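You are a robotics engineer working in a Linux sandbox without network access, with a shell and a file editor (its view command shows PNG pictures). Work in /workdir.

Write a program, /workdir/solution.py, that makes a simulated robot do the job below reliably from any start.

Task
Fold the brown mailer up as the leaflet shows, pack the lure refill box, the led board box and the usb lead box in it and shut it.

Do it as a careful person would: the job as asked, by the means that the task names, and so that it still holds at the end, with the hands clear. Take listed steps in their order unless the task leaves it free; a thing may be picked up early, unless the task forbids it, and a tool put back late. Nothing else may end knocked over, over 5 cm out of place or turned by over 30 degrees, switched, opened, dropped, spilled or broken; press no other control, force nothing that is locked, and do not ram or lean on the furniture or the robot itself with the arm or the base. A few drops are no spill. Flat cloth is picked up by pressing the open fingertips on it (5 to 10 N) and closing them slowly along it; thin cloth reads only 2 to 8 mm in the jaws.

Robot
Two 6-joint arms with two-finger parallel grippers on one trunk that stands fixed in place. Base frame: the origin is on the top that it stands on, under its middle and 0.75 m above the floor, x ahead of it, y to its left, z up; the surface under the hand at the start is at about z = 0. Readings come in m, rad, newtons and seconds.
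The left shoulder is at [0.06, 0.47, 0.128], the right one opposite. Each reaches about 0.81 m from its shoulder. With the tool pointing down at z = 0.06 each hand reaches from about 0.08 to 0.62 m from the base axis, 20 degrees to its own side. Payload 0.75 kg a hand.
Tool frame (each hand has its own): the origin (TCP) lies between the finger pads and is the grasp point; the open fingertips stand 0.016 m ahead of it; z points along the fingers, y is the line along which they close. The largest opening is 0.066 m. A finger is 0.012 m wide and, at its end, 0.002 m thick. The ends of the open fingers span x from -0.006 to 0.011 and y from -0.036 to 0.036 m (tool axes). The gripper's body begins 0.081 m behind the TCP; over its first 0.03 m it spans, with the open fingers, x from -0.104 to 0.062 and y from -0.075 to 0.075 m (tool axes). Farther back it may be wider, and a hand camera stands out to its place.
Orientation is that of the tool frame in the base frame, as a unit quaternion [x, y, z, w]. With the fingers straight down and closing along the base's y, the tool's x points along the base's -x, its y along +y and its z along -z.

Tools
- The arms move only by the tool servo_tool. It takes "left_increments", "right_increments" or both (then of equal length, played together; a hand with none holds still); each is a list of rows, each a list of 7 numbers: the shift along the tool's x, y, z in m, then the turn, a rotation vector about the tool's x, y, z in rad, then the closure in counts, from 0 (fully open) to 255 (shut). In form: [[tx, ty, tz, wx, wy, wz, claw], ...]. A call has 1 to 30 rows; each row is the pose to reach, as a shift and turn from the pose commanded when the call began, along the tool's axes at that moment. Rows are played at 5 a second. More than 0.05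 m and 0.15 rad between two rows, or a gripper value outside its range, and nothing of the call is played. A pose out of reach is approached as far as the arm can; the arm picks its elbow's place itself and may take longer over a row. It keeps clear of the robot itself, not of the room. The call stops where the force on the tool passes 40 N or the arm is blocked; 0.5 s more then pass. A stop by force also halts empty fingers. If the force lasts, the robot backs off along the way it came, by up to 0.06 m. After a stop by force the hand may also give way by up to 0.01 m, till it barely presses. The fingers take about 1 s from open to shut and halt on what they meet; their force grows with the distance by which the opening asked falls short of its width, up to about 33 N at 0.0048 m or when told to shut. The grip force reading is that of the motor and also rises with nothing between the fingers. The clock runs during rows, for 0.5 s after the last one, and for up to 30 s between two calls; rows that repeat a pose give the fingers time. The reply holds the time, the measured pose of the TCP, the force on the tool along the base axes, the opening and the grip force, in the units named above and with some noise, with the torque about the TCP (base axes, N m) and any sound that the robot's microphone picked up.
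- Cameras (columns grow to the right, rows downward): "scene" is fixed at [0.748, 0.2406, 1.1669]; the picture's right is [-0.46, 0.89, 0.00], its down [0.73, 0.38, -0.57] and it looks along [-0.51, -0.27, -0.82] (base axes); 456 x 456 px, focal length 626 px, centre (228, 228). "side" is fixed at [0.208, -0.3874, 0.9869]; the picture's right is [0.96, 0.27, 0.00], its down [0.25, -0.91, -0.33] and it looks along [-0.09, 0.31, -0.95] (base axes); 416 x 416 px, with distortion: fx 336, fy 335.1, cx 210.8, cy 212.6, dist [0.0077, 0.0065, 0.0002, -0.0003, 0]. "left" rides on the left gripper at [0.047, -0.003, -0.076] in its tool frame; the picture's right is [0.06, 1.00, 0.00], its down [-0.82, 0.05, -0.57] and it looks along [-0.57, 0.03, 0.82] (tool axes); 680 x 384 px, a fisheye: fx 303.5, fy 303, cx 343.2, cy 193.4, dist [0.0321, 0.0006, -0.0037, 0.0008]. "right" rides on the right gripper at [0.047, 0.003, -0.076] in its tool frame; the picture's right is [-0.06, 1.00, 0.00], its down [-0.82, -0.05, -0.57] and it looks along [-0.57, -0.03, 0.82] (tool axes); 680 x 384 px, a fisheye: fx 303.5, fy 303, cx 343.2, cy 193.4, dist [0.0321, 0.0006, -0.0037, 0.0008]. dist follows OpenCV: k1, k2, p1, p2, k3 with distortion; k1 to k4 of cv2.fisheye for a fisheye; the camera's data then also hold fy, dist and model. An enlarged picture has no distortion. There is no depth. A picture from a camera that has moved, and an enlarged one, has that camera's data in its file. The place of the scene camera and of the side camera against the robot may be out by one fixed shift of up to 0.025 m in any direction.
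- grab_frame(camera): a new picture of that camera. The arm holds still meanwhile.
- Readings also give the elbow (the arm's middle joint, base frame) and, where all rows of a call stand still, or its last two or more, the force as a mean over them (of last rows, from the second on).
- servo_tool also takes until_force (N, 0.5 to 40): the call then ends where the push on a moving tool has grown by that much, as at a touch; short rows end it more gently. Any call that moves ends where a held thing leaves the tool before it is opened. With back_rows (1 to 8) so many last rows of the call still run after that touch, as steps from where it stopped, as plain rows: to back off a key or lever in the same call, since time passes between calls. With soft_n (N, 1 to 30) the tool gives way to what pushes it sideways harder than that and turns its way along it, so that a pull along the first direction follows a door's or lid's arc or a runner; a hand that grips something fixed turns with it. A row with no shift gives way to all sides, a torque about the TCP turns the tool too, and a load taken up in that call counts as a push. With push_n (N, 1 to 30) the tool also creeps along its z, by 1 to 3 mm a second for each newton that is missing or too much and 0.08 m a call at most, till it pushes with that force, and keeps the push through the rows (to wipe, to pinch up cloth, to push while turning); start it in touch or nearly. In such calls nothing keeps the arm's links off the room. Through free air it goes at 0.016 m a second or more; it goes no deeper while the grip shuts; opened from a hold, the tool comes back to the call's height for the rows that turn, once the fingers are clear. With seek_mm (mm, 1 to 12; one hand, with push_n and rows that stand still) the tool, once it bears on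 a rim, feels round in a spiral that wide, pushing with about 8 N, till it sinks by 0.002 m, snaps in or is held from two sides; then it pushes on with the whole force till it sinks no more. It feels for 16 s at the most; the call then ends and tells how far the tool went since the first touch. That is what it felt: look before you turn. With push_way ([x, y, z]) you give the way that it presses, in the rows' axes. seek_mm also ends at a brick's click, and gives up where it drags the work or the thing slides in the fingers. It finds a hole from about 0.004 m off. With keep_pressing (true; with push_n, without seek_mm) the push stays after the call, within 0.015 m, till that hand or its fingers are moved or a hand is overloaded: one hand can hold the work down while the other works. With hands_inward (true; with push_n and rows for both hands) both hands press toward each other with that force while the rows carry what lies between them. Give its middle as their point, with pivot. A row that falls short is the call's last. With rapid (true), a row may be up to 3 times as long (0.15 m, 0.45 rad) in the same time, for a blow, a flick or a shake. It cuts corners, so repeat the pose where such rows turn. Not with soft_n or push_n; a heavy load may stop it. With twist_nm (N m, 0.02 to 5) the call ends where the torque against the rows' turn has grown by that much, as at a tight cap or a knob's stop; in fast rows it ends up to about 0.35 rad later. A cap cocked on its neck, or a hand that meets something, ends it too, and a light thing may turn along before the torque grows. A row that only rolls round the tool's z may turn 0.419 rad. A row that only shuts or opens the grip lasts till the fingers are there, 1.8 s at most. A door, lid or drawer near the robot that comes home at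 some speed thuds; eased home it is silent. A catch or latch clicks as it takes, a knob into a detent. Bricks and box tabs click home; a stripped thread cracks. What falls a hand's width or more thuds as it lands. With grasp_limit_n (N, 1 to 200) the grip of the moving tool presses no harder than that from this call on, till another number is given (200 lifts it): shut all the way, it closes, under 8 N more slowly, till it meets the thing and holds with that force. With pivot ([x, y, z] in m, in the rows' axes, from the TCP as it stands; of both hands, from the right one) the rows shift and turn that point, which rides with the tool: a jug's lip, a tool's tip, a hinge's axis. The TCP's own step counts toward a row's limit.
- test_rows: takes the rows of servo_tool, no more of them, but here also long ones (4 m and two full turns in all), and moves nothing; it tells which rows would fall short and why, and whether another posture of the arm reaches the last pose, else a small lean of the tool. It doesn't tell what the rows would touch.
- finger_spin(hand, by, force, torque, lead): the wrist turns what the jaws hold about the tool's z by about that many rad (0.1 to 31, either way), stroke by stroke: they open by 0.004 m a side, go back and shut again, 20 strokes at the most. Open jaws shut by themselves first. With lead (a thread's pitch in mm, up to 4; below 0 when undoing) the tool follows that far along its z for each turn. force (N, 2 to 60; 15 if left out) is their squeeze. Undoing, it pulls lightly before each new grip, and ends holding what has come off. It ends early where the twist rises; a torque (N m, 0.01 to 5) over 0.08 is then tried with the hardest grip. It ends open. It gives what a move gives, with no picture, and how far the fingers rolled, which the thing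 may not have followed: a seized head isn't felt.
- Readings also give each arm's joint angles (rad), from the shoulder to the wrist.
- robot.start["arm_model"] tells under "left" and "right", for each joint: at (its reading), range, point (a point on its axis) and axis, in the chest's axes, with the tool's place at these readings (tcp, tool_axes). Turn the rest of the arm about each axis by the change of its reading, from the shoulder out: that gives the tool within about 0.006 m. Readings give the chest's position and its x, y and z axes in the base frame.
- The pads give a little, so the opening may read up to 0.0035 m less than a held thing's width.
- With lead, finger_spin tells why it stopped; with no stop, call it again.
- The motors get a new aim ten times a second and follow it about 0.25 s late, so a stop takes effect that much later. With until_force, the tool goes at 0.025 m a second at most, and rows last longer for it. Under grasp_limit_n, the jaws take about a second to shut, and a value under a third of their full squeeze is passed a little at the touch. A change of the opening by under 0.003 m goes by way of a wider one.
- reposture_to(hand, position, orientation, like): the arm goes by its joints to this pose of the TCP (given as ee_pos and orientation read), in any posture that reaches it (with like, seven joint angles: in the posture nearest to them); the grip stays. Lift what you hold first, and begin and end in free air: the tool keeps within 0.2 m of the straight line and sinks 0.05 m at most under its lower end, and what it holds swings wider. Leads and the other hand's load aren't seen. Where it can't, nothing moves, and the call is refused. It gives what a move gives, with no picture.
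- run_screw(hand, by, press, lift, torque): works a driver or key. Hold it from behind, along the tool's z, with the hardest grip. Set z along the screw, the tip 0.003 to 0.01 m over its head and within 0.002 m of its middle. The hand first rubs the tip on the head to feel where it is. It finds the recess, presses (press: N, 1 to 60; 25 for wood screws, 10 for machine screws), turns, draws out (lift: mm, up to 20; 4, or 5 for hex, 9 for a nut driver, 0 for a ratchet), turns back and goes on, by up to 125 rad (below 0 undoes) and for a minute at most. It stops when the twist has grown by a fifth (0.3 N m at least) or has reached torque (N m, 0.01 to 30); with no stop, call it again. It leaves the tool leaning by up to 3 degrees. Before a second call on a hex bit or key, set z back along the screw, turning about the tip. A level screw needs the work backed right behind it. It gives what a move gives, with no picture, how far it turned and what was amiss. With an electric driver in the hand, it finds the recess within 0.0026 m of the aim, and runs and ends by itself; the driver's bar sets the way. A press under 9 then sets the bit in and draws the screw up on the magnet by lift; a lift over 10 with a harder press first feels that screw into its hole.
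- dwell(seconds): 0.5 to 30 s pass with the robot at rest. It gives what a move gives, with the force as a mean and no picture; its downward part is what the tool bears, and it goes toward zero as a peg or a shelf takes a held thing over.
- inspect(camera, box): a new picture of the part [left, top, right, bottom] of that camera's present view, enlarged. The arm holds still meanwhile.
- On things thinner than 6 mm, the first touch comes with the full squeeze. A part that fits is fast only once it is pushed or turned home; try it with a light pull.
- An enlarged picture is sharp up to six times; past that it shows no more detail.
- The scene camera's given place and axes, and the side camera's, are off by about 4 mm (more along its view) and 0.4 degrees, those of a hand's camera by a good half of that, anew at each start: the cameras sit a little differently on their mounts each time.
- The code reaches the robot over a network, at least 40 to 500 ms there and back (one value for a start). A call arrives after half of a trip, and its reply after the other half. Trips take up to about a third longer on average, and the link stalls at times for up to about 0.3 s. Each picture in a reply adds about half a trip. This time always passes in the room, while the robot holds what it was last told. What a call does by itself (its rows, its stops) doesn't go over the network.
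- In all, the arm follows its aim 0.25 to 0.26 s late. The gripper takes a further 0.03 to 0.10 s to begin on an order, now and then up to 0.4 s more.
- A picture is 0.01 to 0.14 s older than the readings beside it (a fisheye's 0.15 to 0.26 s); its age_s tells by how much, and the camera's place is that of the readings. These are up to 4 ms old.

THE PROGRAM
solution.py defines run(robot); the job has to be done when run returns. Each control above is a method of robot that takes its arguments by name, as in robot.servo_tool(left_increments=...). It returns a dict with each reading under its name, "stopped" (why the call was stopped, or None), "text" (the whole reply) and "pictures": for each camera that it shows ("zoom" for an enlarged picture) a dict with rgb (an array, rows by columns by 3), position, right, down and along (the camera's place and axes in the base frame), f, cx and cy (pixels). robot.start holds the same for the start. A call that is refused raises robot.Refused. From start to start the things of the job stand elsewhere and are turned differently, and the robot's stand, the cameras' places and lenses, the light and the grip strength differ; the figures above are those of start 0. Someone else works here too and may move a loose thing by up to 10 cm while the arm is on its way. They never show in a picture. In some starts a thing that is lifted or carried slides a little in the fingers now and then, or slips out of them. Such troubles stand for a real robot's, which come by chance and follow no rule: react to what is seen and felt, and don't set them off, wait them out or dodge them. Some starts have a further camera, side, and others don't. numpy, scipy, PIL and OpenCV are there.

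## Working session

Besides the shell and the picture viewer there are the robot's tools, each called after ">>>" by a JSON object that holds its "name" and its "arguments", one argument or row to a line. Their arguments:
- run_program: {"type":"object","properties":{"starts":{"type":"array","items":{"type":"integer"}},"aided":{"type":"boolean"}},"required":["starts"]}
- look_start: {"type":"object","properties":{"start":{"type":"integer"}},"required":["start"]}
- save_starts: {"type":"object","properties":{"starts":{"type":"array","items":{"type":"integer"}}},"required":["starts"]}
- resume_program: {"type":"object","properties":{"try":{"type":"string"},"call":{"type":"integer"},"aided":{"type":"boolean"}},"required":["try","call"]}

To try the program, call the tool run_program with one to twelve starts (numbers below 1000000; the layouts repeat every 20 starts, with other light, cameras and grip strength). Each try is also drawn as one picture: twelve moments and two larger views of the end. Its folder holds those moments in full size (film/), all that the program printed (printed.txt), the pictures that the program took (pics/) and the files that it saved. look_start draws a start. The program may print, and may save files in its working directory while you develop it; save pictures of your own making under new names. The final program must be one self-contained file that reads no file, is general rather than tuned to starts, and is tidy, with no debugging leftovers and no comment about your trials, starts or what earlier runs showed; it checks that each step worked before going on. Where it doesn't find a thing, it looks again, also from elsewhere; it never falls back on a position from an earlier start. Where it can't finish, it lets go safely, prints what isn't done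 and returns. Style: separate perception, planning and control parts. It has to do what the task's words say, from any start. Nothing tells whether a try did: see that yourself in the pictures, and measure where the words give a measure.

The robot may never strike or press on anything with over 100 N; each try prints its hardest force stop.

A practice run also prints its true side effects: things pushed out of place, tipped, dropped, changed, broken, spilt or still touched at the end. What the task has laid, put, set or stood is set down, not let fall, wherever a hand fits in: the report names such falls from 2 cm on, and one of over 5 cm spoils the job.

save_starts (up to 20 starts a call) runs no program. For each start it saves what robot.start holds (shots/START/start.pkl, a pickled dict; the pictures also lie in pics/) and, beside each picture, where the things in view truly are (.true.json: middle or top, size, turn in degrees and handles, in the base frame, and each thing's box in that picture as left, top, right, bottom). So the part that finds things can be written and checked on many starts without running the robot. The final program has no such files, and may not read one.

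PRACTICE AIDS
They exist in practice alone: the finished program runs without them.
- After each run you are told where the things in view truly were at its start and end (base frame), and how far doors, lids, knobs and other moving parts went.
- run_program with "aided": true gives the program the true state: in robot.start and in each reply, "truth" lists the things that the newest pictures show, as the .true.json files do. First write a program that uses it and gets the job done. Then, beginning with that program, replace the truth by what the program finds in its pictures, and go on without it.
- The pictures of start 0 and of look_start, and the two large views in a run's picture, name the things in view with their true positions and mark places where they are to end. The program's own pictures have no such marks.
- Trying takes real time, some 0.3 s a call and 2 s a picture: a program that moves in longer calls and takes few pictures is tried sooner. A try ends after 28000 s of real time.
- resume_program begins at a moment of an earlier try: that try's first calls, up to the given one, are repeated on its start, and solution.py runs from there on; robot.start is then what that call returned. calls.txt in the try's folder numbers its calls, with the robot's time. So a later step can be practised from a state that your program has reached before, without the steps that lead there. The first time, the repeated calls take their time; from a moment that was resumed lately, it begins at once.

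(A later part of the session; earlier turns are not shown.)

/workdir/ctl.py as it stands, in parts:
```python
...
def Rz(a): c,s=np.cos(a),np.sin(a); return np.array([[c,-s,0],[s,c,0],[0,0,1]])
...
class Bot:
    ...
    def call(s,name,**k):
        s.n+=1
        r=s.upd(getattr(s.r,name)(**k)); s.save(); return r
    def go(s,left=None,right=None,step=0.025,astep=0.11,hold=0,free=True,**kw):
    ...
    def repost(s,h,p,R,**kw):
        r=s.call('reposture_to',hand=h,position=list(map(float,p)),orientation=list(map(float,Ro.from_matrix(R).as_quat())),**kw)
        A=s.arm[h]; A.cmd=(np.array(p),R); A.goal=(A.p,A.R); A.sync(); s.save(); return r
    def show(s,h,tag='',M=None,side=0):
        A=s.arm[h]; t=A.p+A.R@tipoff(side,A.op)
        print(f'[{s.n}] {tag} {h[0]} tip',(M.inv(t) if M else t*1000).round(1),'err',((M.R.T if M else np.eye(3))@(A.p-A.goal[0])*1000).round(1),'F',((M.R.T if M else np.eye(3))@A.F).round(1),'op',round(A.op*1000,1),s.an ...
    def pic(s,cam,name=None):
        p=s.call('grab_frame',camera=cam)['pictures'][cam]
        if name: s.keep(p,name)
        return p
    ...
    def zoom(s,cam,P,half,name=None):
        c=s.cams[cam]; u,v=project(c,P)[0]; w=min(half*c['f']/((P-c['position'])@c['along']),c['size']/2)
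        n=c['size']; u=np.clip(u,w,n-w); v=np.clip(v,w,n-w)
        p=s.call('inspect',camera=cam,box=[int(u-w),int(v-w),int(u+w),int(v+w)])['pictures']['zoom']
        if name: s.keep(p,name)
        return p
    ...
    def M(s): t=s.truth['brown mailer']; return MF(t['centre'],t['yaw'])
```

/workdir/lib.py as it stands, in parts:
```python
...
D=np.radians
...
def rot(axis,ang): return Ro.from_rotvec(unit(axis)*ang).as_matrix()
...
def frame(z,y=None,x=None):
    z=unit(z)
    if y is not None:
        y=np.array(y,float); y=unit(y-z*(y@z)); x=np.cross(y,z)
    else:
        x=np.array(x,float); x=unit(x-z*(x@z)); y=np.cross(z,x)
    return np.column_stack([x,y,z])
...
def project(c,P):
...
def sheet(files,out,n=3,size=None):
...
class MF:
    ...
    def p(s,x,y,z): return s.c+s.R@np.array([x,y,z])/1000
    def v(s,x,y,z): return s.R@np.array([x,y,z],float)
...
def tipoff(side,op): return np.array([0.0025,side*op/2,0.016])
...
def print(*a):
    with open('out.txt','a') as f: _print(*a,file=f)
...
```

```bash
cd /workdir; ./o 2 384 l0 l1
```

```text
/workdir/runs/011_start8
[3]  l tip [-233.9   -1.4   20.6] err [ 1.3 -1.5  0.5] F [-0.8  0.4  1.8] op 66.0 |  | [0.206, -0.016, 0.002] -109 t0
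[3]  r tip [52.5  0.  25.2] err [ 0.  -0.   1.2] F [-1.  -0.1  2.7] op 0.1 |  | [0.206, -0.016, 0.002] -109 t0
[4]  l tip [-234.4   -1.     7.6] err [ 0.6 -0.9 -0.5] F [0.1 0.3 2.1] op 66.0 |  | [0.206, -0.016, 0.002] -109 t0
[4]  r tip [52.9 -1.3 14.1] err [ 0.5 -1.2  0.1] F [-0.8 -0.6  1.4] op 0.1 |  | [0.206, -0.016, 0.002] -109 t0
[5]  l tip [-235.6    0.9   -4.1] err [-0.9  1.3  2.9] F [-6.1 -7.  17.3] op 65.8 |  | [0.206, -0.016, 0.002] -109 t0
[5]  r tip [51.7  1.3  5.6] err [-0.7  1.3  6.6] F [ 3.6 -1.2 20.9] op 0.1 |  | [0.206, -0.016, 0.002] -109 t0
[6] (-235, 0.5) l tip [-235.7    0.3   -4.2] err [-0.8  0.4 -0.7] F [-0.6  1.8 -0.7] op 65.6 |  | [0.206, -0.016, 0.002] -109 t0
[7] (-228, 0.5) l tip [-228.1    3.3   -3.5] err [-0.4  3.5  0.2] F [-1.6 -4.   0.7] op 65.7 |  | [0.206, -0.016, 0.002] -109 t0
[8] (-222, 0.5) l tip [-226.8    4.1   -4.1] err [-4.7  3.9 -0.6] F [-6.3 -4.3  4.5] op 65.7 |  | [0.206, -0.016, 0.002] -109 t0
[9] (-218, 0.5) l tip [-226.5    6.7   -4. ] err [-8.4  6.5 -0.6] F [-14.5  -5.3   6.2] op 65.7 |  | [0.206, -0.016, 0.002] -109 t0
[10] (-214, 0.5) l tip [-226.5    8.4   -4. ] err [-12.3   8.4  -0.6] F [-19.4  -6.    8.2] op 65.7 |  | [0.206, -0.017, 0.002] -109 t0
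[12] (-213.96, 2) l tip [-226.2    8.7   -4.1] err [-12.1   8.6  -2.2] F [-13.2   4.   -2. ] op 65.7 |  | [0.206, -0.017, 0.002] -109 t0
[13] (-213.84, 4) l tip [-226.4    5.4   -4.2] err [-12.1   5.3  -4.5] F [-11.9   1.5  -2.8] op 65.7 |  | [0.206, -0.017, 0.002] -109 t0
[14] (-213.51, 7) l tip [-226.2    5.3   -2. ] err [-12.2   5.1  -5.3] F [-15.    0.9  -3.5] op 65.7 | LOW=1 | [0.206, -0.017, 0.002] -109 t0
[15] (-213.0, 10) l tip [-226.1    5.3    1.7] err [-12.6   5.3  -4.6] F [-13.5  -0.   -2.7] op 65.7 | LIW=3 LWT=3 | [0.206, -0.017, 0.002] -109 t0
[16] (-211.75, 15) l tip [-225.4    6.1    8.1] err [-13.2   6.   -3.2] F [-14.5  -0.6  -1.9] op 65.7 | LIW=6 LWT=5 | [0.206, -0.017, 0.002] -109 t0
[17] (-210.0, 20) l tip [-224.1    6.5   13.8] err [-13.7   6.6  -2.5] F [-14.7   0.4  -0.2] op 65.7 | LIW=9 LWT=7 | [0.206, -0.017, 0.002] -109 t0
[18] (-205.0, 30) l tip [-219.     6.9   26. ] err [-13.5   6.8  -0.3] F [-16.6  -2.4   4.5] op 65.7 | LIW=17 LWT=12 | [0.206, -0.017, 0.002] -109 t0
[19]  r tip [52.5  1.6  5.6] err [0.  1.6 6.6] F [ 8.3 -1.2 18.9] op 0.1 | LIW=17 LWT=12 | [0.206, -0.017, 0.002] -109 t0
```

```bash
cd /workdir; cat > solution.py <<'E'
import sys; sys.path.insert(0,'/workdir')
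from ctl import *
def run(robot):
    b=Bot(robot,'011',19); M=b.M()
    Rl=b.L.goal[1]; sd=1 if Rl[2,1]<0 else -1
    off=Rl@tipoff(sd,0.066); z0=-4.1
    def to(x,z,step=0.003,**k): b.go(left=(M.p(x,0,z0+z)-off,Rl,0),step=step,free=False,**k); b.show('left',(round(x),round(z)),M,sd)
    to(-216,30); to(-219,30); to(-230,30); b.call('dwell',seconds=3); b.show('left'); b.call('dwell',seconds=10); b.show('left')
    b.pic('left','l0')
    to(-230,2); to(-215,2); to(-205,2); to(-200,10); to(-195,30); to(-185,45);b.pic('left','l1')
    to(-215,45); b.call('dwell',seconds=3); b.show('left')
E
```

```text
(no output)
```

>>> {"name": "resume_program", "arguments": {
  "try": "011_start8",
  "call": 19,
  "aided": true
}}

```text
start 8: the program ran to its end; ended at 65 s after 15 calls; force stops 0; side effects: mailer is still touched; picture: runs/012_start8/film.png
truly, at the start (base frame, m): brown mailer middle [0.206, -0.016, 0.002], turned -109.0 degrees; lure refill box middle [0.133, -0.321, 0.02], turned -94.0 degrees; brown mailer inside top [0.21, -0.018, 0.003], turned -109.0 degrees; led board box middle [0.221, -0.322, 0.02], turned -91.0 degrees; usb lead box middle [0.309, -0.322, 0.021], turned -87.0 degrees; spares board middle [0.221, -0.322, 0.006], turned -91.0 degrees; brown mailer right lid wing middle [0.338, -0.172, 0.002], turned to 0.0 degrees (shut 90.0, open 0.0); brown mailer right back ear middle [0.251, -0.153, 0.002], turned to 0.0 degrees (shut 90.0, open 0.0); brown mailer right inner wall middle [0.143, -0.2, 0.002], turned to 0.0 degrees (shut 90.0, open 0.0); brown mailer left inner wall middle [0.269, 0.167, 0.002], turned to 0.0 degrees (shut 90.0, open 0.0); brown mailer right wall top middle [0.154, -0.168, 0.002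], turned to 0.0 degrees (shut 90.0, open 0.0); brown mailer right outer wall middle [0.166, -0.135, 0.002], turned to -0.0 degrees (shut 90.0, open 0.0); brown mailer left wall top middle [0.258, 0.135, 0.002], turned to 0.0 degrees (shut 90.0, open 0.0); brown mailer lid middle [0.371, -0.073, 0.002], turned to -0.0 degrees (shut 90.0, open 0.0); brown mailer tuck flap middle [0.449, -0.099, 0.002], turned to -0.0 degrees (shut 90.0, open 0.0); brown mailer back wall middle [0.29, -0.045, 0.002], turned to -0.0 degrees (shut 90.0, open 0.0)
truly, at the end (base frame, m): brown mailer middle [0.204, -0.026, 0.002], turned -109.0 degrees; lure refill box middle [0.133, -0.321, 0.02], turned -94.0 degrees; brown mailer inside top [0.208, -0.027, 0.003], turned -109.0 degrees; led board box middle [0.221, -0.322, 0.02], turned -91.0 degrees; usb lead box middle [0.309, -0.322, 0.021], turned -87.0 degrees; brown mailer left inner wall middle [0.267, 0.155, 0.014], turned to 22.6 degrees (shut 90.0, open 0.0); brown mailer right outer wall middle [0.163, -0.144, 0.002], turned to 0.4 degrees (shut 90.0, open 0.0); brown mailer left wall top middle [0.257, 0.125, 0.002], turned to 0.3 degrees (shut 90.0, open 0.0); brown mailer back wall middle [0.288, -0.055, 0.002], turned to 0.0 degrees (shut 90.0, open 0.0); brown mailer right back ear middle [0.248, -0.163, 0.002], turned to 0.2 degrees (shut 90.0, open 0.0); brown mailer front wall middle [0.121, 0.003, 0.002], turned to 0.2 degrees (shut 90.0, open 0.0); brown mailer left outer wall middle [0.245, 0.092, 0.002], turned to 0.0 degrees (shut 90.0, open 0.0); brown mailer right wall top middle [0.152, -0.177, 0.002], turned to -0.1 degrees (shut 90.0, open 0.0); brown mailer right front ear middle [0.085, -0.106, 0.002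], turned to 0.2 degrees (shut 90.0, open 0.0); brown mailer left back ear middle [0.324, 0.054, 0.002], turned to 0.1 degrees (shut 90.0, open 0.0); brown mailer left front ear middle [0.16, 0.111, 0.002], turned to 0.0 degrees (shut 90.0, open 0.0)
truly, parts that move: brown mailer right lid wing turns from 90 (shut) to 0 (open) degrees: 0 at the start, 0 to 0 on the way, 0 at the end; brown mailer right back ear turns from 90 (shut) to 0 (open) degrees: 0 at the start, 0 to 0.2 on the way, 0.2 at the end; brown mailer right inner wall turns from 90 (shut) to 0 (open) degrees: 0 at the start, 0 to 0 on the way, -0 at the end; brown mailer left inner wall turns from 90 (shut) to 0 (open) degrees: 0 at the start, 0 to 50.1 on the way, 22.6 at the end; brown mailer right wall top turns from 90 (shut) to 0 (open) degrees: 0 at the start, -0.1 to 0 on the way, -0.1 at the end; brown mailer right outer wall turns from 90 (shut) to 0 (open) degrees: -0 at the start, -0 to 0.5 on the way, 0.4 at the end; brown mailer left wall top turns from 90 (shut) to 0 (open) degrees: 0 at the start, -1.8 to 11.9 on the way, 0.3 at the end; brown mailer lid turns from 90 (shut) to 0 (open) degrees: -0 at the start, -0 to -0 on the way, -0 at the end
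```

```bash
cd /workdir; ./o 2 384 l0 l1
```

```text
/workdir/runs/012_start8
[20] (-216, 30) l tip [-220.2    3.    25.6] err [-4.1  2.7 -0.4] F [-2.   5.4  0.2] op 66.0 | LIW=16 LWT=12 | [0.206, -0.017, 0.002] -109 t0
[21] (-219, 30) l tip [-219.7    0.7   25. ] err [-0.7  0.7 -1. ] F [ 0.8  3.5 -1.8] op 66.0 | LIW=3 LWT=-1 | [0.206, -0.017, 0.002] -109 t0
[22] (-230, 30) l tip [-231.    -0.2   24.3] err [-1.1 -0.2 -1.6] F [ 2.   4.2 -1.6] op 66.0 | LIW=3 LWT=-1 | [0.206, -0.017, 0.002] -109 t0
[23]  l tip [271.3 175.4  40.9] err [-0.2  2.  -1.6] F [ 2.8 -2.8 -1.8] op 66.0 | LIW=3 LWT=-1 | [0.206, -0.017, 0.002] -109 t0
[24]  l tip [271.3 176.   41.7] err [-0.2  2.6 -0.8] F [ 1.9 -1.9 -1.6] op 66.0 | LIW=3 LWT=-1 | [0.206, -0.017, 0.002] -109 t0
[26] (-230, 2) l tip [-230.9    1.    -3. ] err [-1.   1.  -0.9] F [-0.4  0.9  1.9] op 66.0 | LIW=3 LWT=-1 | [0.206, -0.017, 0.002] -109 t0
[27] (-215, 2) l tip [-227.2    4.2   -3.9] err [-11.8   4.5  -2.2] F [-19.2  -9.1   6.6] op 66.0 | LIW=3 LWT=-2 | [0.207, -0.017, 0.002] -109 t0
[28] (-205, 2) l tip [-224.2    8.    -4.3] err [-18.6   8.1  -2.6] F [-26.   -6.6   7.4] op 66.1 | LIW=3 LWT=-2 | [0.207, -0.02, 0.002] -110 t0
[29] (-200, 10) l tip [-223.8    8.4   -0.8] err [-22.6   8.2  -7.5] F [-26.1  -1.   -3.6] op 66.1 | LIW=4 | [0.207, -0.021, 0.002] -110 t0
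[30] (-195, 30) l tip [-209.4    8.6   27.6] err [-14.1   8.4   1.4] F [-17.7  -1.7   6.4] op 66.0 | LIW=22 LWT=10 | [0.205, -0.026, 0.002] -110 t0
[31] (-185, 45) l tip [-190.2    9.1   46.7] err [-5.4  8.6  5.9] F [-5.7  1.9  2.2] op 66.0 | LIW=50 LWT=9 | [0.205, -0.027, 0.002] -110 t0
[33] (-215, 45) l tip [-215.7   -0.2   40.4] err [-0.7 -0.1 -0.6] F [ 2.5  4.4 -1.9] op 66.0 | LIW=23 | [0.204, -0.026, 0.002] -109 t0
[34]  l tip [266.2 160.6  56.7] err [-0.5  1.3 -0.8] F [ 2.7 -2.9 -1.7] op 66.0 | LIW=23 | [0.204, -0.026, 0.002] -109 t0
```

View /workdir/my/g.png

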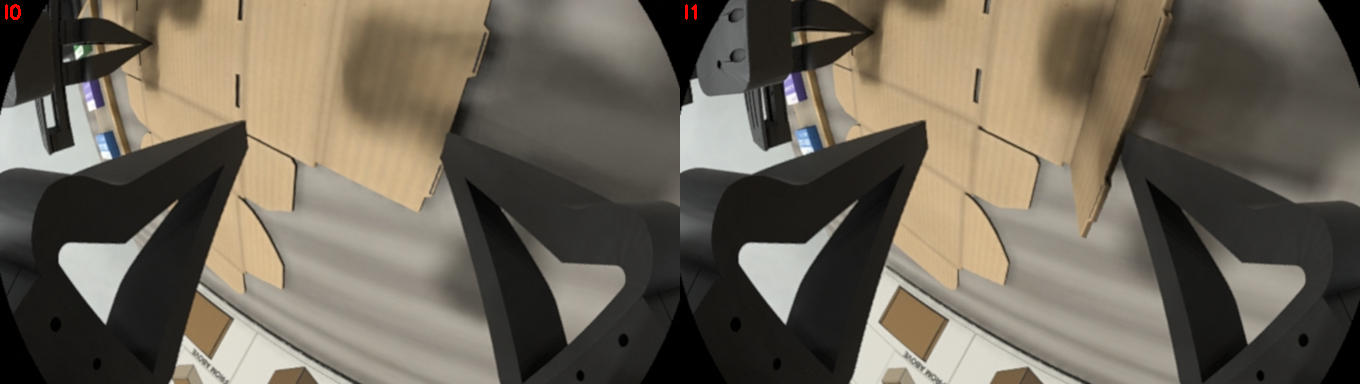

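```bash
cd /workdir; cat > solution.py <<'E'
import sys; sys.path.insert(0,'/workdir')
from ctl import *
def run(robot):
    b=Bot(robot,'012',34); M=b.M()
    b.go(right=(b.R.goal[0]+[0,0,0.02],None,None)); b.go(right=(M.p(70,0,40),None,None)); b.go(right=(M.p(70,0,16),None,None),step=0.004,free=False)
    t=D(25)
    Rl=frame(z=M.v(np.sin(t),0,-np.cos(t)),y=M.v(np.cos(t),0,np.sin(t)))
    if Rl[0,0]>0: Rl=Rl@rot([0,0,1],np.pi)
    off=Rl@tipoff(0,0); z0=-4.1
    def to(x,z,step=0.005,**k): b.go(left=(M.p(x,0,z0+z)-off,Rl,255),step=step,free=False,**k); b.show('left',(round(x),round(z)),M,0)
    to(-240,45); to(-240,4); to(-215,4)
    def arc(a,r=45,hx=-164):
        a=D(a); return hx-r*np.cos(a)-4*np.sin(a),1.5+r*np.sin(a)-3*np.cos(a)
    prev=20
    for a in (50,75,100,100,125,150,170):
        b.go(left=[(M.p(arc(k)[0],0,z0+arc(k)[1])-off,Rl,255) for k in np.arange(prev,a+1,5)],step=0.005,free=False); b.show('left',a,M)
        if a==prev+45: b.call('dwell',seconds=15); b.show('left','held',M)
        b.go(left=[(M.p(arc(k)[0],0,z0+max(3,arc(k)[1]))-off,Rl,255) for k in np.arange(a,max(a-46,14),-5)],step=0.005,free=False); b.show('left','back',M)
        prev=max(a-45,15)
        if a in (125,170): b.pic('left','l%d'%a)
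    b.call('dwell',seconds=30); b.show('left','30s',M)
    b.call('dwell',seconds=30); b.show('left','30s',M)
E
```

```text
(no output)
```

>>> {"name": "resume_program", "arguments": {
  "try": "012_start8",
  "call": 34,
  "aided": true
}}

```text
start 8: the program ran to its end; ended at 199 s after 25 calls; force stops 0; side effects: mailer is still touched; mailer left inner is still touched; picture: runs/013_start8/film.png
truly, at the start (base frame, m): brown mailer middle [0.206, -0.016, 0.002], turned -109.0 degrees; lure refill box middle [0.133, -0.321, 0.02], turned -94.0 degrees; brown mailer inside top [0.21, -0.018, 0.003], turned -109.0 degrees; led board box middle [0.221, -0.322, 0.02], turned -91.0 degrees; usb lead box middle [0.309, -0.322, 0.021], turned -87.0 degrees; spares board middle [0.221, -0.322, 0.006], turned -91.0 degrees; brown mailer right lid wing middle [0.338, -0.172, 0.002], turned to 0.0 degrees (shut 90.0, open 0.0); brown mailer right back ear middle [0.251, -0.153, 0.002], turned to 0.0 degrees (shut 90.0, open 0.0); brown mailer right inner wall middle [0.143, -0.2, 0.002], turned to 0.0 degrees (shut 90.0, open 0.0); brown mailer left inner wall middle [0.269, 0.167, 0.002], turned to 0.0 degrees (shut 90.0, open 0.0); brown mailer right wall top middle [0.154, -0.168, 0.002], turned to 0.0 degrees (shut 90.0, open 0.0); brown mailer right outer wall middle [0.166, -0.135, 0.002], turned to -0.0 degrees (shut 90.0, open 0.0); brown mailer left wall top middle [0.258, 0.135, 0.002], turned to 0.0 degrees (shut 90.0, open 0.0); brown mailer lid middle [0.371, -0.073, 0.002], turned to -0.0 degrees (shut 90.0, open 0.0); brown mailer tuck flap middle [0.449, -0.099, 0.002], turned to -0.0 degrees (shut 90.0, open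 0.0); brown mailer back wall middle [0.29, -0.045, 0.002], turned to -0.0 degrees (shut 90.0, open 0.0)
truly, at the end (base frame, m): brown mailer middle [0.206, -0.019, 0.002], turned -109.0 degrees; lure refill box middle [0.133, -0.321, 0.02], turned -94.0 degrees; brown mailer inside top [0.21, -0.021, 0.003], turned -109.0 degrees; led board box middle [0.221, -0.322, 0.02], turned -91.0 degrees; usb lead box middle [0.309, -0.322, 0.021], turned -87.0 degrees; brown mailer left inner wall middle [0.254, 0.12, 0.03], turned to 115.8 degrees (shut 90.0, open 0.0); brown mailer left wall top middle [0.258, 0.132, 0.003], turned to 4.4 degrees (shut 90.0, open 0.0); brown mailer right outer wall middle [0.165, -0.137, 0.002], turned to 0.5 degrees (shut 90.0, open 0.0); brown mailer left outer wall middle [0.247, 0.099, 0.002], turned to 1.2 degrees (shut 90.0, open 0.0); brown mailer right back ear middle [0.25, -0.156, 0.002], turned to 0.0 degrees (shut 90.0, open 0.0); brown mailer right wall top middle [0.153, -0.17, 0.002], turned to -0.0 degrees (shut 90.0, open 0.0); brown mailer left back ear middle [0.325, 0.061, 0.002], turned to 0.0 degrees (shut 90.0, open 0.0); brown mailer back wall middle [0.289, -0.048, 0.002], turned to 0.0 degrees (shut 90.0, open 0.0); brown mailer right front ear middle [0.086, -0.099, 0.002], turned to 0.0 degrees (shut 90.0, open 0.0); brown mailer left front ear middle [0.162, 0.118, 0.002], turned to 0.0 degrees (shut 90.0, open 0.0); brown mailer front wall middle [0.123, 0.01, 0.002], turned to 0.1 degrees (shut 90.0, open 0.0)
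truly, parts that move: brown mailer right lid wing turns from 90 (shut) to 0 (open) degrees: 0 at the start, 0 to 0 on the way, 0 at the end; brown mailer right back ear turns from 90 (shut) to 0 (open) degrees: 0 at the start, 0 to 0 on the way, 0 at the end; brown mailer right inner wall turns from 90 (shut) to 0 (open) degrees: 0 at the start, 0 to 0 on the way, -0 at the end; brown mailer left inner wall turns from 90 (shut) to 0 (open) degrees: 0 at the start, 0 to 154.8 on the way, 115.8 at the end; brown mailer right wall top turns from 90 (shut) to 0 (open) degrees: 0 at the start, 0 to 0 on the way, -0 at the end; brown mailer right outer wall turns from 90 (shut) to 0 (open) degrees: -0 at the start, -0 to 0.6 on the way, 0.5 at the end; brown mailer left wall top turns from 90 (shut) to 0 (open) degrees: 0 at the start, -2.1 to 12.3 on the way, 4.4 at the end; brown mailer lid turns from 90 (shut) to 0 (open) degrees: -0 at the start, -0 to -0 on the way, -0 at the end
```

```bash
cd /workdir; ./o 2 384 'l*'
```

```text
/workdir/runs/013_start8
[38] (-240, 45) l tip [-240.8   -0.8   40.3] err [-0.8 -0.7 -0.6] F [ 1.4  3.3 -1.2] op 0.0 | LIW=28 LWT=1 ROW=1 | [0.205, -0.02, 0.002] -109 t0
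[39] (-240, 4) l tip [-240.5    0.8   -0.6] err [-0.6  0.8 -0.5] F [-0.5  0.7  1.8] op 0.0 | LIW=28 LWT=1 ROW=1 | [0.205, -0.02, 0.002] -109 t0
[40] (-215, 4) l tip [-219.3    3.2   -0.2] err [-4.3  3.2 -0.1] F [-7.7 -4.9  4.4] op 0.0 | LIW=29 LWT=1 ROW=1 | [0.205, -0.02, 0.002] -109 t0
[41] 50 l tip [-198.8    1.9   28.7] err [-2.8  1.9 -1.2] F [-2.   0.8 -3. ] op 0.0 | LIW=47 LOW=5 LWT=7 ROW=1 | [0.206, -0.02, 0.002] -109 t0
[42] back l tip [-210.4    1.6    5.5] err [-1.9  1.5 -0.7] F [-1.2  0.2  3.3] op 0.0 | LIW=40 LWT=4 ROW=1 | [0.206, -0.02, 0.002] -109 t0
[43] 75 l tip [-182.3    1.9   39.3] err [-2.8  1.9 -0.8] F [-1.6 -0.6 -1.5] op 0.0 | LIW=53 LOW=12 LWT=10 ROW=1 | [0.206, -0.02, 0.002] -109 t0
[44] back l tip [-206.4    1.8   16.8] err [-1.5  1.7 -0.5] F [-1.6  0.1  3.3] op 0.0 | LIW=44 LWT=6 ROW=1 | [0.206, -0.02, 0.002] -109 t0
[45] 100 l tip [-162.9    3.2   41.6] err [-2.8  3.1 -0.6] F [-3.5 -3.9  1.6] op 0.0 | LIW=79 LOW=10 LWT=12 ROW=1 | [0.206, -0.02, 0.002] -109 t0
[46] back l tip [-193.4    0.6   31.8] err [-0.4  0.6 -0.7] F [-0.2  2.4  1.2] op 0.0 | LIW=56 LOW=5 LWT=5 ROW=1 | [0.206, -0.02, 0.002] -109 t0
[47] 100 l tip [-162.7    3.2   41.8] err [-2.5  3.  -0.3] F [-4.  -2.6  0.3] op 0.0 | LIW=82 LOW=8 LWT=10 | [0.206, -0.02, 0.002] -109 t0
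[48] held l tip [-160.8    4.2   42.1] err [-0.7  4.  -0.1] F [-3.  -1.9  1.1] op 0.0 | LIW=85 LOW=8 LWT=10 | [0.206, -0.02, 0.002] -109 t0
[49] back l tip [-194.     1.1   31.8] err [-1.   1.1 -0.7] F [0.6 1.  1.4] op 0.0 | LIW=60 LOW=2 LWT=3 | [0.206, -0.02, 0.002] -109 t0
[50] 125 l tip [-143.6    3.5   35.9] err [-2.2  3.4 -0.1] F [-4.7 -3.4  1.3] op 0.0 | LIW=113 LOW=7 LWT=10 | [0.206, -0.02, 0.002] -109 t0
[51] back l tip [-176.4   -0.    39.2] err [-0.6  0.  -2. ] F [ 1.4  3.7 -1.5] op 0.0 | LIW=76 LOW=3 LWT=4 | [0.206, -0.02, 0.002] -109 t0
[53] 150 l tip [-128.3    3.    23.3] err [-1.3  2.9  0.8] F [-3.7 -2.9  2.6] op 0.0 | LIW=139 LOW=4 LWT=9 | [0.206, -0.02, 0.002] -109 t0
[54] back l tip [-157.8   -0.4   39.8] err [-1.6 -0.4 -1.8] F [ 2.4  4.5 -1.5] op 0.0 | LIW=102 LWT=5 | [0.206, -0.02, 0.002] -109 t0
[55] 170 l tip [-119.6    3.4    9.5] err [0.7 3.2 1.3] F [-2.7 -3.5  4.1] op 0.0 | LIW=155 LWT=11 | [0.206, -0.02, 0.002] -109 t0
[56] back l tip [-143.4    1.1   33.6] err [-1.8  1.1 -2.4] F [ 2.4  2.7 -0.9] op 0.0 | LIW=121 LWT=4 | [0.206, -0.02, 0.002] -109 t0
[58] 30s l tip [-145.8    0.4   36.7] err [-4.3  0.4  0.7] F [ 0.9  2.  -1.2] op 0.0 | LIW=117 LOW=1 LWT=4 | [0.206, -0.019, 0.002] -109 t0
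[59] 30s l tip [-145.7    0.8   38.6] err [-4.2  0.7  2.6] F [ 0.   0.7 -0.6] op 0.0 | LIW=116 LOW=1 LWT=4 | [0.206, -0.019, 0.002] -109 t0
```

```bash
cd /workdir
python3 - <<'E'
from lib import *
import glob
ims=[]
xs=np.arange(0.8,-0.5,-0.0035); ys=np.arange(0.7,-0.7,-0.0035)
X,Y=np.meshgrid(xs,ys,indexing='ij'); P=np.column_stack([X.ravel(),Y.ravel(),0*X.ravel()])
for i in range(20):
    s=pickle.load(open(f'shots/{i}/start.pkl','rb'))
    out=None
    for k in ('scene','side'):
        c=s['pictures'][k]; uv=project(c,P).astype(np.float32).reshape(*X.shape,2)
        im=cv2.remap(c['rgb'],uv[...,0],uv[...,1],cv2.INTER_LINEAR)
        out=im if out is None else np.where(im.sum(2,keepdims=True)>0,im,out)
    out=out[:,:,::-1].copy()
    for p in ((0,0),(.06,.47),(.06,-.47)): cv2.circle(out,(int((0.7-p[1])/.0035),int((0.8-p[0])/.0035)),6,(0,0,255),2)
    cv2.putText(out,str(i),(5,25),0,1,(0,0,255),2); ims.append(out)
sheet(ims,'my/g.png',5)
E
```

```text
(no output)
```

View /workdir/my/g.png

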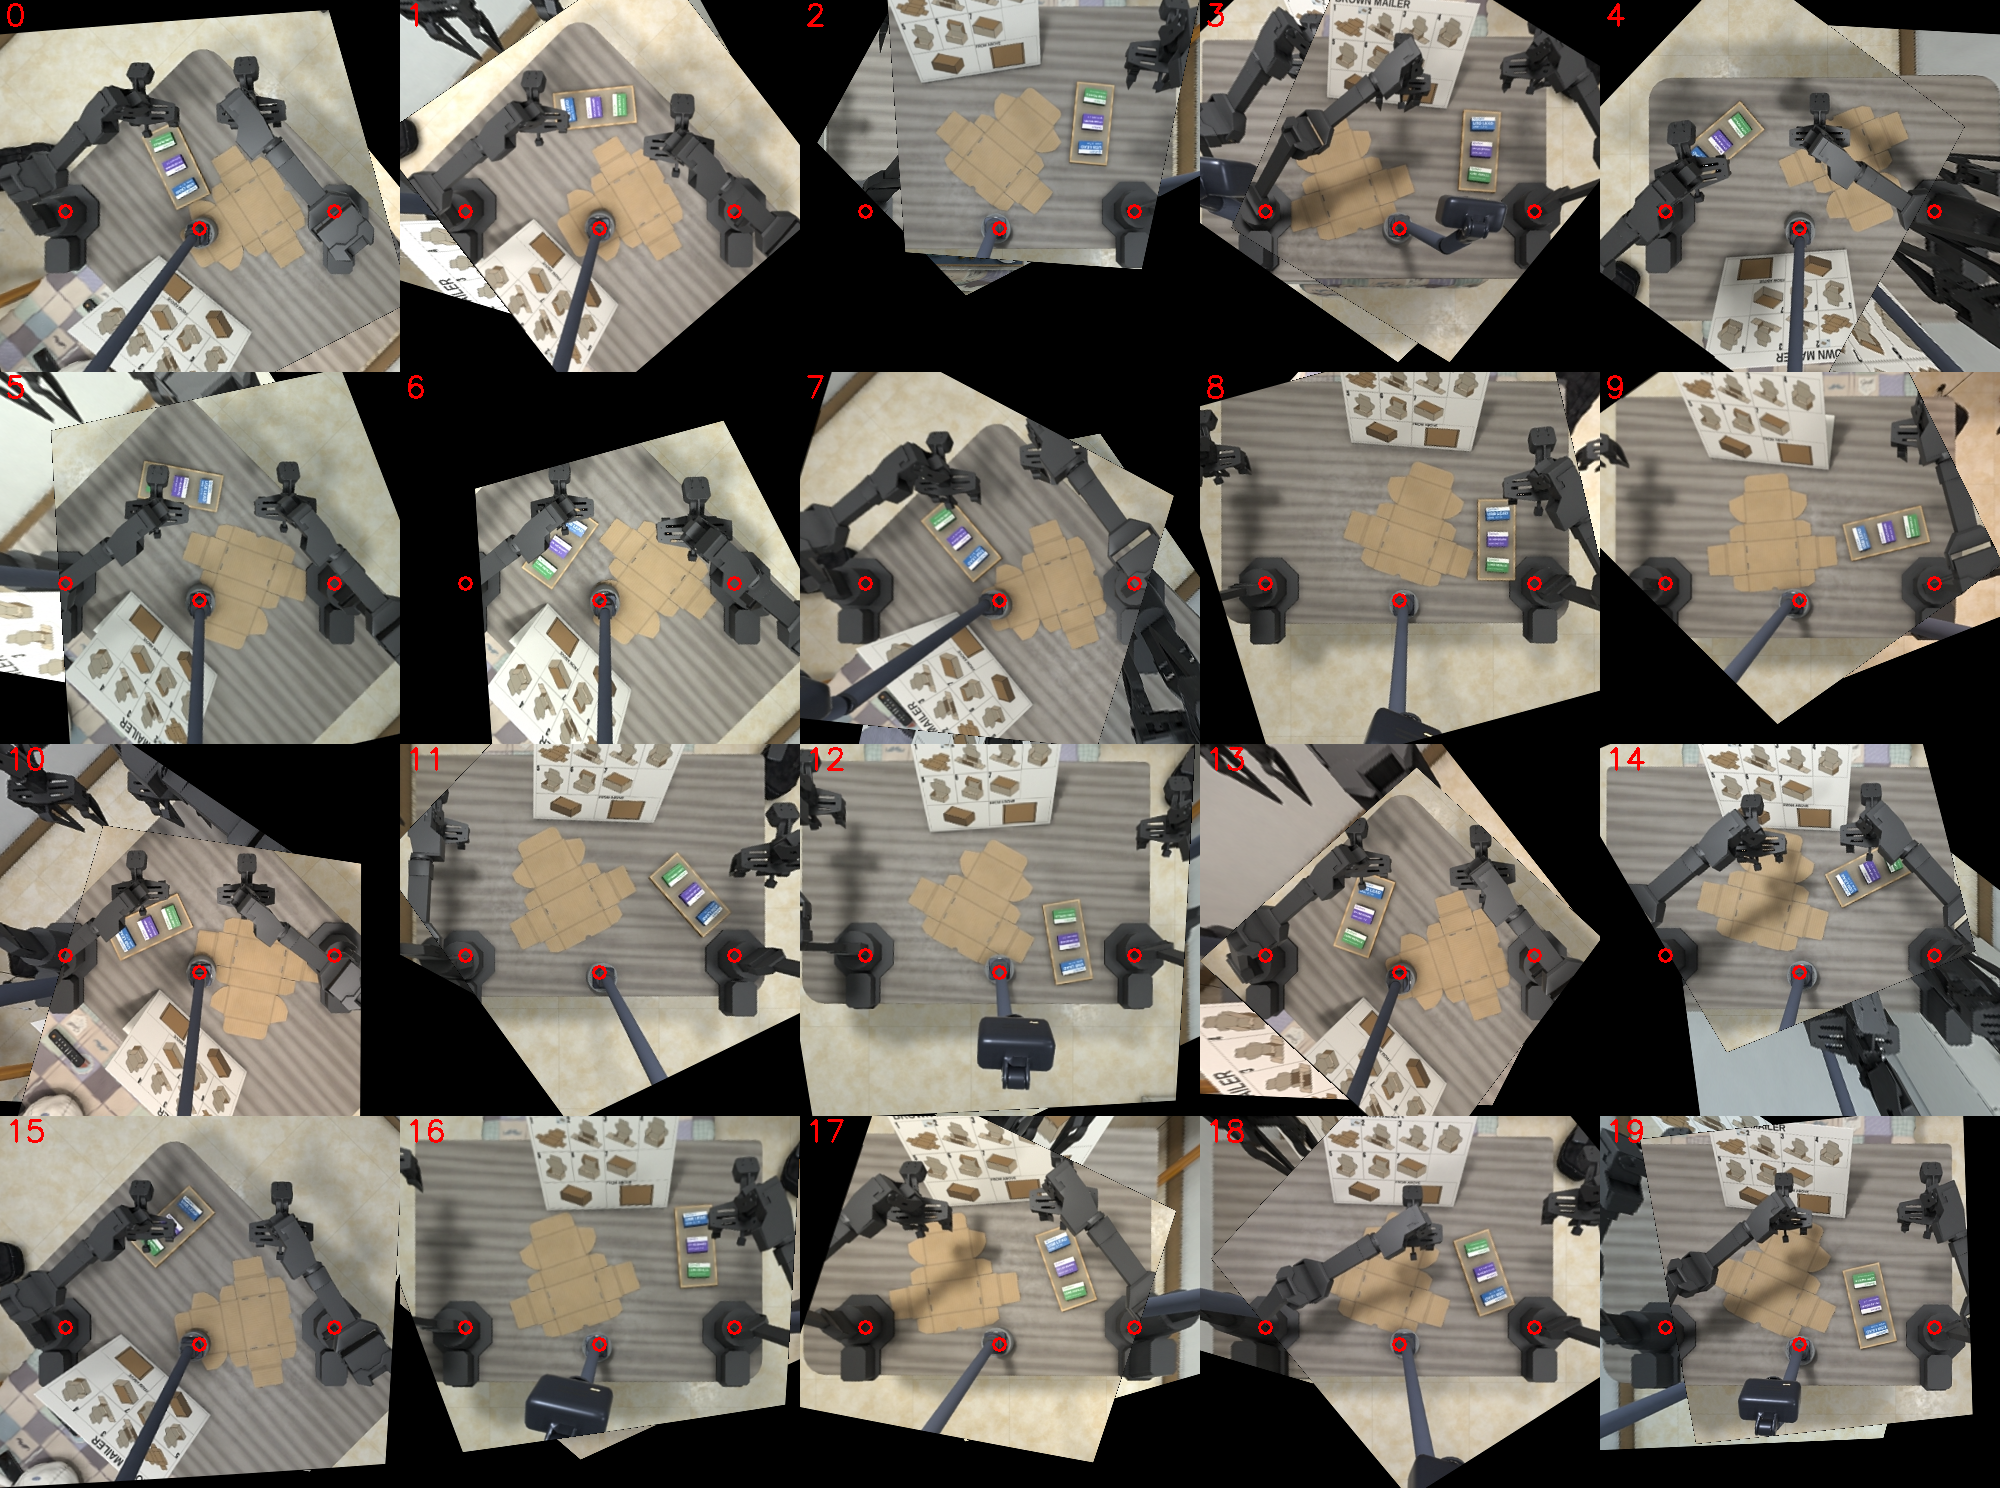

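```bash
cd /workdir; cat > solution.py <<'E'
import sys; sys.path.insert(0,'/workdir')
from ctl import *
def run(robot):
    b=Bot(robot); M=b.M()
    R=frame(z=[0,0,-1],x=[0,-1,0])
    b.repost('right',M.p(30,0,120),R)
    b.go(right=(M.p(30,0,35),R,0)); b.show('right','',M)
    b.go(right=(M.p(30,0,13),R,0),step=0.003,free=False); b.show('right','',M)
    z=b.R.p[2]-0.003
    def to(x,y,a=0):
        p=M.p(30+x,y,0); p[2]=z
        b.go(right=(p,Rz(D(a))@R,0),step=0.006,astep=0.05,free=False); b.show('right',(x,y,a),M)
    b.zoom('scene',np.zeros(3),0.12,'a0')
    to(0,0); to(0,-20); to(0,-40); to(30,-60); to(60,-60); to(60,-60,15); to(60,-60,30)
    b.zoom('scene',np.zeros(3),0.12,'a1')
    to(60,-60,0); to(0,-20); to(0,40); to(-20,80)
    b.zoom('scene',np.zeros(3),0.12,'a2')
E
```

```text
(no output)
```

>>> {"name": "run_program", "arguments": {
  "starts": [15],
  "aided": true
}}

```text
start 15: the program ran to its end; ended at 32 s after 17 calls; force stops 1, the hardest at 40 N; side effects: none; picture: runs/014_start15/film.png
truly, at the start (base frame, m): brown mailer middle [0.077, -0.215, 0.002], turned 10.0 degrees; lure refill box middle [0.349, 0.145, 0.02], turned -141.0 degrees; brown mailer inside top [0.076, -0.211, 0.003], turned 10.0 degrees; led board box middle [0.409, 0.08, 0.02], turned -137.0 degrees; usb lead box middle [0.468, 0.016, 0.021], turned -134.0 degrees; spares board middle [0.409, 0.08, 0.006], turned -137.0 degrees; brown mailer right inner wall middle [0.268, -0.181, 0.002], turned to 0.0 degrees (shut 90.0, open 0.0); brown mailer right front ear middle [0.205, -0.28, 0.002], turned to -0.0 degrees (shut 90.0, open 0.0); brown mailer right wall top middle [0.234, -0.187, 0.002], turned to 0.0 degrees (shut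 90.0, open 0.0); brown mailer right lid wing middle [0.151, -0.024, 0.002], turned to 0.0 degrees (shut 90.0, open 0.0); brown mailer right outer wall middle [0.2, -0.193, 0.002], turned to -0.0 degrees (shut 90.0, open 0.0); brown mailer right back ear middle [0.175, -0.11, 0.002], turned to 0.0 degrees (shut 90.0, open 0.0); brown mailer front wall middle [0.092, -0.301, 0.002], turned to 0.0 degrees (shut 90.0, open 0.0); brown mailer tuck flap middle [0.033, 0.039, 0.002], turned to -0.0 degrees (shut 90.0, open 0.0); brown mailer lid middle [0.047, -0.043, 0.002], turned to -0.0 degrees (shut 90.0, open 0.0); brown mailer back wall middle [0.062, -0.128, 0.002], turned to -0.0 degrees (shut 90.0, open 0.0)
truly, at the end (base frame, m): brown mailer middle [0.107, -0.213, 0.002], turned 9.0 degrees; lure refill box middle [0.349, 0.145, 0.02], turned -141.0 degrees; brown mailer inside top [0.107, -0.209, 0.003], turned 9.0 degrees; led board box middle [0.409, 0.08, 0.02], turned -137.0 degrees; usb lead box middle [0.468, 0.016, 0.021], turned -134.0 degrees; brown mailer back wall middle [0.093, -0.126, 0.002], turned to 0.0 degrees (shut 90.0, open 0.0); brown mailer left back ear middle [-0.02, -0.146, 0.002], turned to 0.3 degrees (shut 90.0, open 0.0); brown mailer lid middle [0.079, -0.041, 0.002], turned to -0.0 degrees (shut 90.0, open 0.0); brown mailer left lid wing middle [-0.025, -0.058, 0.002], turned to 0.2 degrees (shut 90.0, open 0.0); brown mailer left outer wall middle [-0.016, -0.233, 0.002], turned to -0.0 degrees (shut 90.0, open 0.0); brown mailer right back ear middle [0.207, -0.109, 0.002], turned to 0.0 degrees (shut 90.0, open 0.0); brown mailer right lid wing middle [0.183, -0.023, 0.002], turned to 0.2 degrees (shut 90.0, open 0.0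); brown mailer left wall top middle [-0.051, -0.239, 0.002], turned to 0.0 degrees (shut 90.0, open 0.0); brown mailer tuck flap middle [0.065, 0.041, 0.002], turned to 0.0 degrees (shut 90.0, open 0.0); brown mailer right outer wall middle [0.231, -0.193, 0.002], turned to 0.0 degrees (shut 90.0, open 0.0); brown mailer front wall middle [0.121, -0.3, 0.002], turned to 0.1 degrees (shut 90.0, open 0.0)
truly, parts that move: brown mailer right inner wall turns from 90 (shut) to 0 (open) degrees: 0 at the start, 0 to 0 on the way, 0 at the end; brown mailer right front ear turns from 90 (shut) to 0 (open) degrees: -0 at the start, -0 to -0 on the way, 0 at the end; brown mailer right wall top turns from 90 (shut) to 0 (open) degrees: 0 at the start, 0 to 0 on the way, 0 at the end; brown mailer right lid wing turns from 90 (shut) to 0 (open) degrees: 0 at the start, 0 to 0.2 on the way, 0.2 at the end; brown mailer right outer wall turns from 90 (shut) to 0 (open) degrees: -0 at the start, -0 to 0.8 on the way, 0 at the end; brown mailer right back ear turns from 90 (shut) to 0 (open) degrees: 0 at the start, 0 to 0 on the way, 0 at the end; brown mailer front wall turns from 90 (shut) to 0 (open) degrees: 0 at the start, 0 to 0.2 on the way, 0.1 at the end; brown mailer tuck flap turns from 90 (shut) to 0 (open) degrees: -0 at the start, -0 to -0 on the way, 0 at the end
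```

```bash
cd /workdir; ./o 3 450 'a*'
```

```text
/workdir/runs/014_start15
[2]  r tip [28.3 -1.4 19.2] err [-1.3  1.1  0.2] F [0.1 1.4 2.3] op 65.6 |  | [0.077, -0.215, 0.002] 10 t0
[3]  r tip [31.3 -2.7  2.2] err [ 1.7 -0.3  5.2] F [-6.2 -7.9 36.5] op 65.0 |  | [0.077, -0.215, 0.002] 10 t0
[5] (0, 0, 0) r tip [31.1 -2.5  2.2] err [ 1.4 -0.2  3. ] F [-0.6 -5.6 26.7] op 65.7 |  | [0.077, -0.215, 0.002] 10 t0
[6] (0, -20, 0) r tip [ 30.5 -16.9   2.2] err [0.8 5.2 3.1] F [2.3 7.2 4.2] op 65.7 |  | [0.079, -0.226, 0.002] 9 t0
[7] (0, -40, 0) r tip [ 31.2 -38.2   2.4] err [1.6 4.  3.2] F [2.5 5.7 3.4] op 65.7 |  | [0.083, -0.242, 0.002] 8 t0
[8] (30, -60, 0) r tip [ 59.1 -59.3   2.4] err [-0.6  3.   3.2] F [-2.5  5.8  6.7] op 65.8 |  | [0.108, -0.254, 0.002] 8 t0
[9] (60, -60, 0) r tip [ 88.3 -59.9   2.4] err [-1.3  2.4  3.2] F [-7.3 -2.4  9.3] op 65.8 |  | [0.133, -0.25, 0.002] 9 t0
[10] (60, -60, 15) r tip [ 89.6 -56.1   2.6] err [-0.5  6.   3.5] F [-4.3  8.5 24.5] op 65.9 |  | [0.135, -0.251, 0.002] 10 t0
[11] (60, -60, 30) r tip [ 89.9 -56.    3.2] err [-0.8  6.   4.1] F [-3.6  8.6 22.1] op 65.9 | ROW=1 | [0.138, -0.258, 0.002] 10 t0
   TEXT 13 ['stopped in row 11 (right hand): the force on the tool passed its limit at 40 N (the readings are from after the stop); the commanded pose is now the measured one']
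[13] (60, -60, 0) r tip [ 93.2 -66.6   2.9] err [0. 0. 0.] F [ 0.1 -0.5  3. ] op 65.7 | ROW=1 | [0.138, -0.257, 0.002] 10 t0
[14] (0, -20, 0) r tip [ 32.9 -19.8   2.6] err [3.1 2.4 3.4] F [-0.2 -6.5  5.8] op 66.0 |  | [0.113, -0.24, 0.002] 9 t0
[15] (0, 40, 0) r tip [30.9 39.2  2.7] err [1.2 1.5 3.5] F [-0.3 -3.3 -0.2] op 66.0 |  | [0.107, -0.213, 0.002] 9 t0
[16] (-20, 80, 0) r tip [ 9.7 79.4  3. ] err [0.1 1.8 3.8] F [-0.4 -5.  -0.2] op 66.0 |  | [0.107, -0.213, 0.002] 9 t0
```

View /workdir/my/g.png

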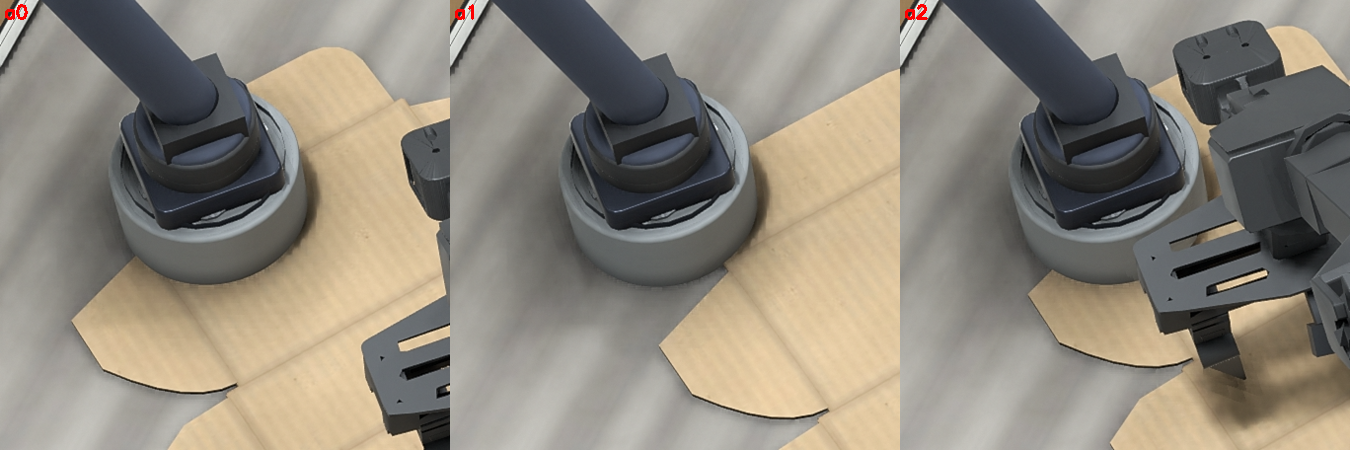

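```bash
cd /workdir
cat > solution.py <<'E'
import sys; sys.path.insert(0,'/workdir')
from ctl import *
def run(robot):
    b=Bot(robot); M=b.M()
    b.repost('right',np.array([0.3,-0.5,0.3]),np.diag([-1.,1,-1]))
    i=0
    for x in (-150,0,150):
        for y in (-60,80,220):
            b.zoom('side',M.p(x,y,0),0.105,f'z{i}'); i+=1
    for k,(x,y) in enumerate(((-150,0),(-90,120),(-60,-70),(-60,200))):
        R=frame(z=M.v(-0.45,0,-1),x=M.v(-1,0,0))
        try: b.repost('left',M.p(x-20,y,70),R); b.call('dwell',seconds=0.5); b.pic('left',f'h{k}')
        except robot.Refused as e: print(e)
E
```

```text
(no output)
```

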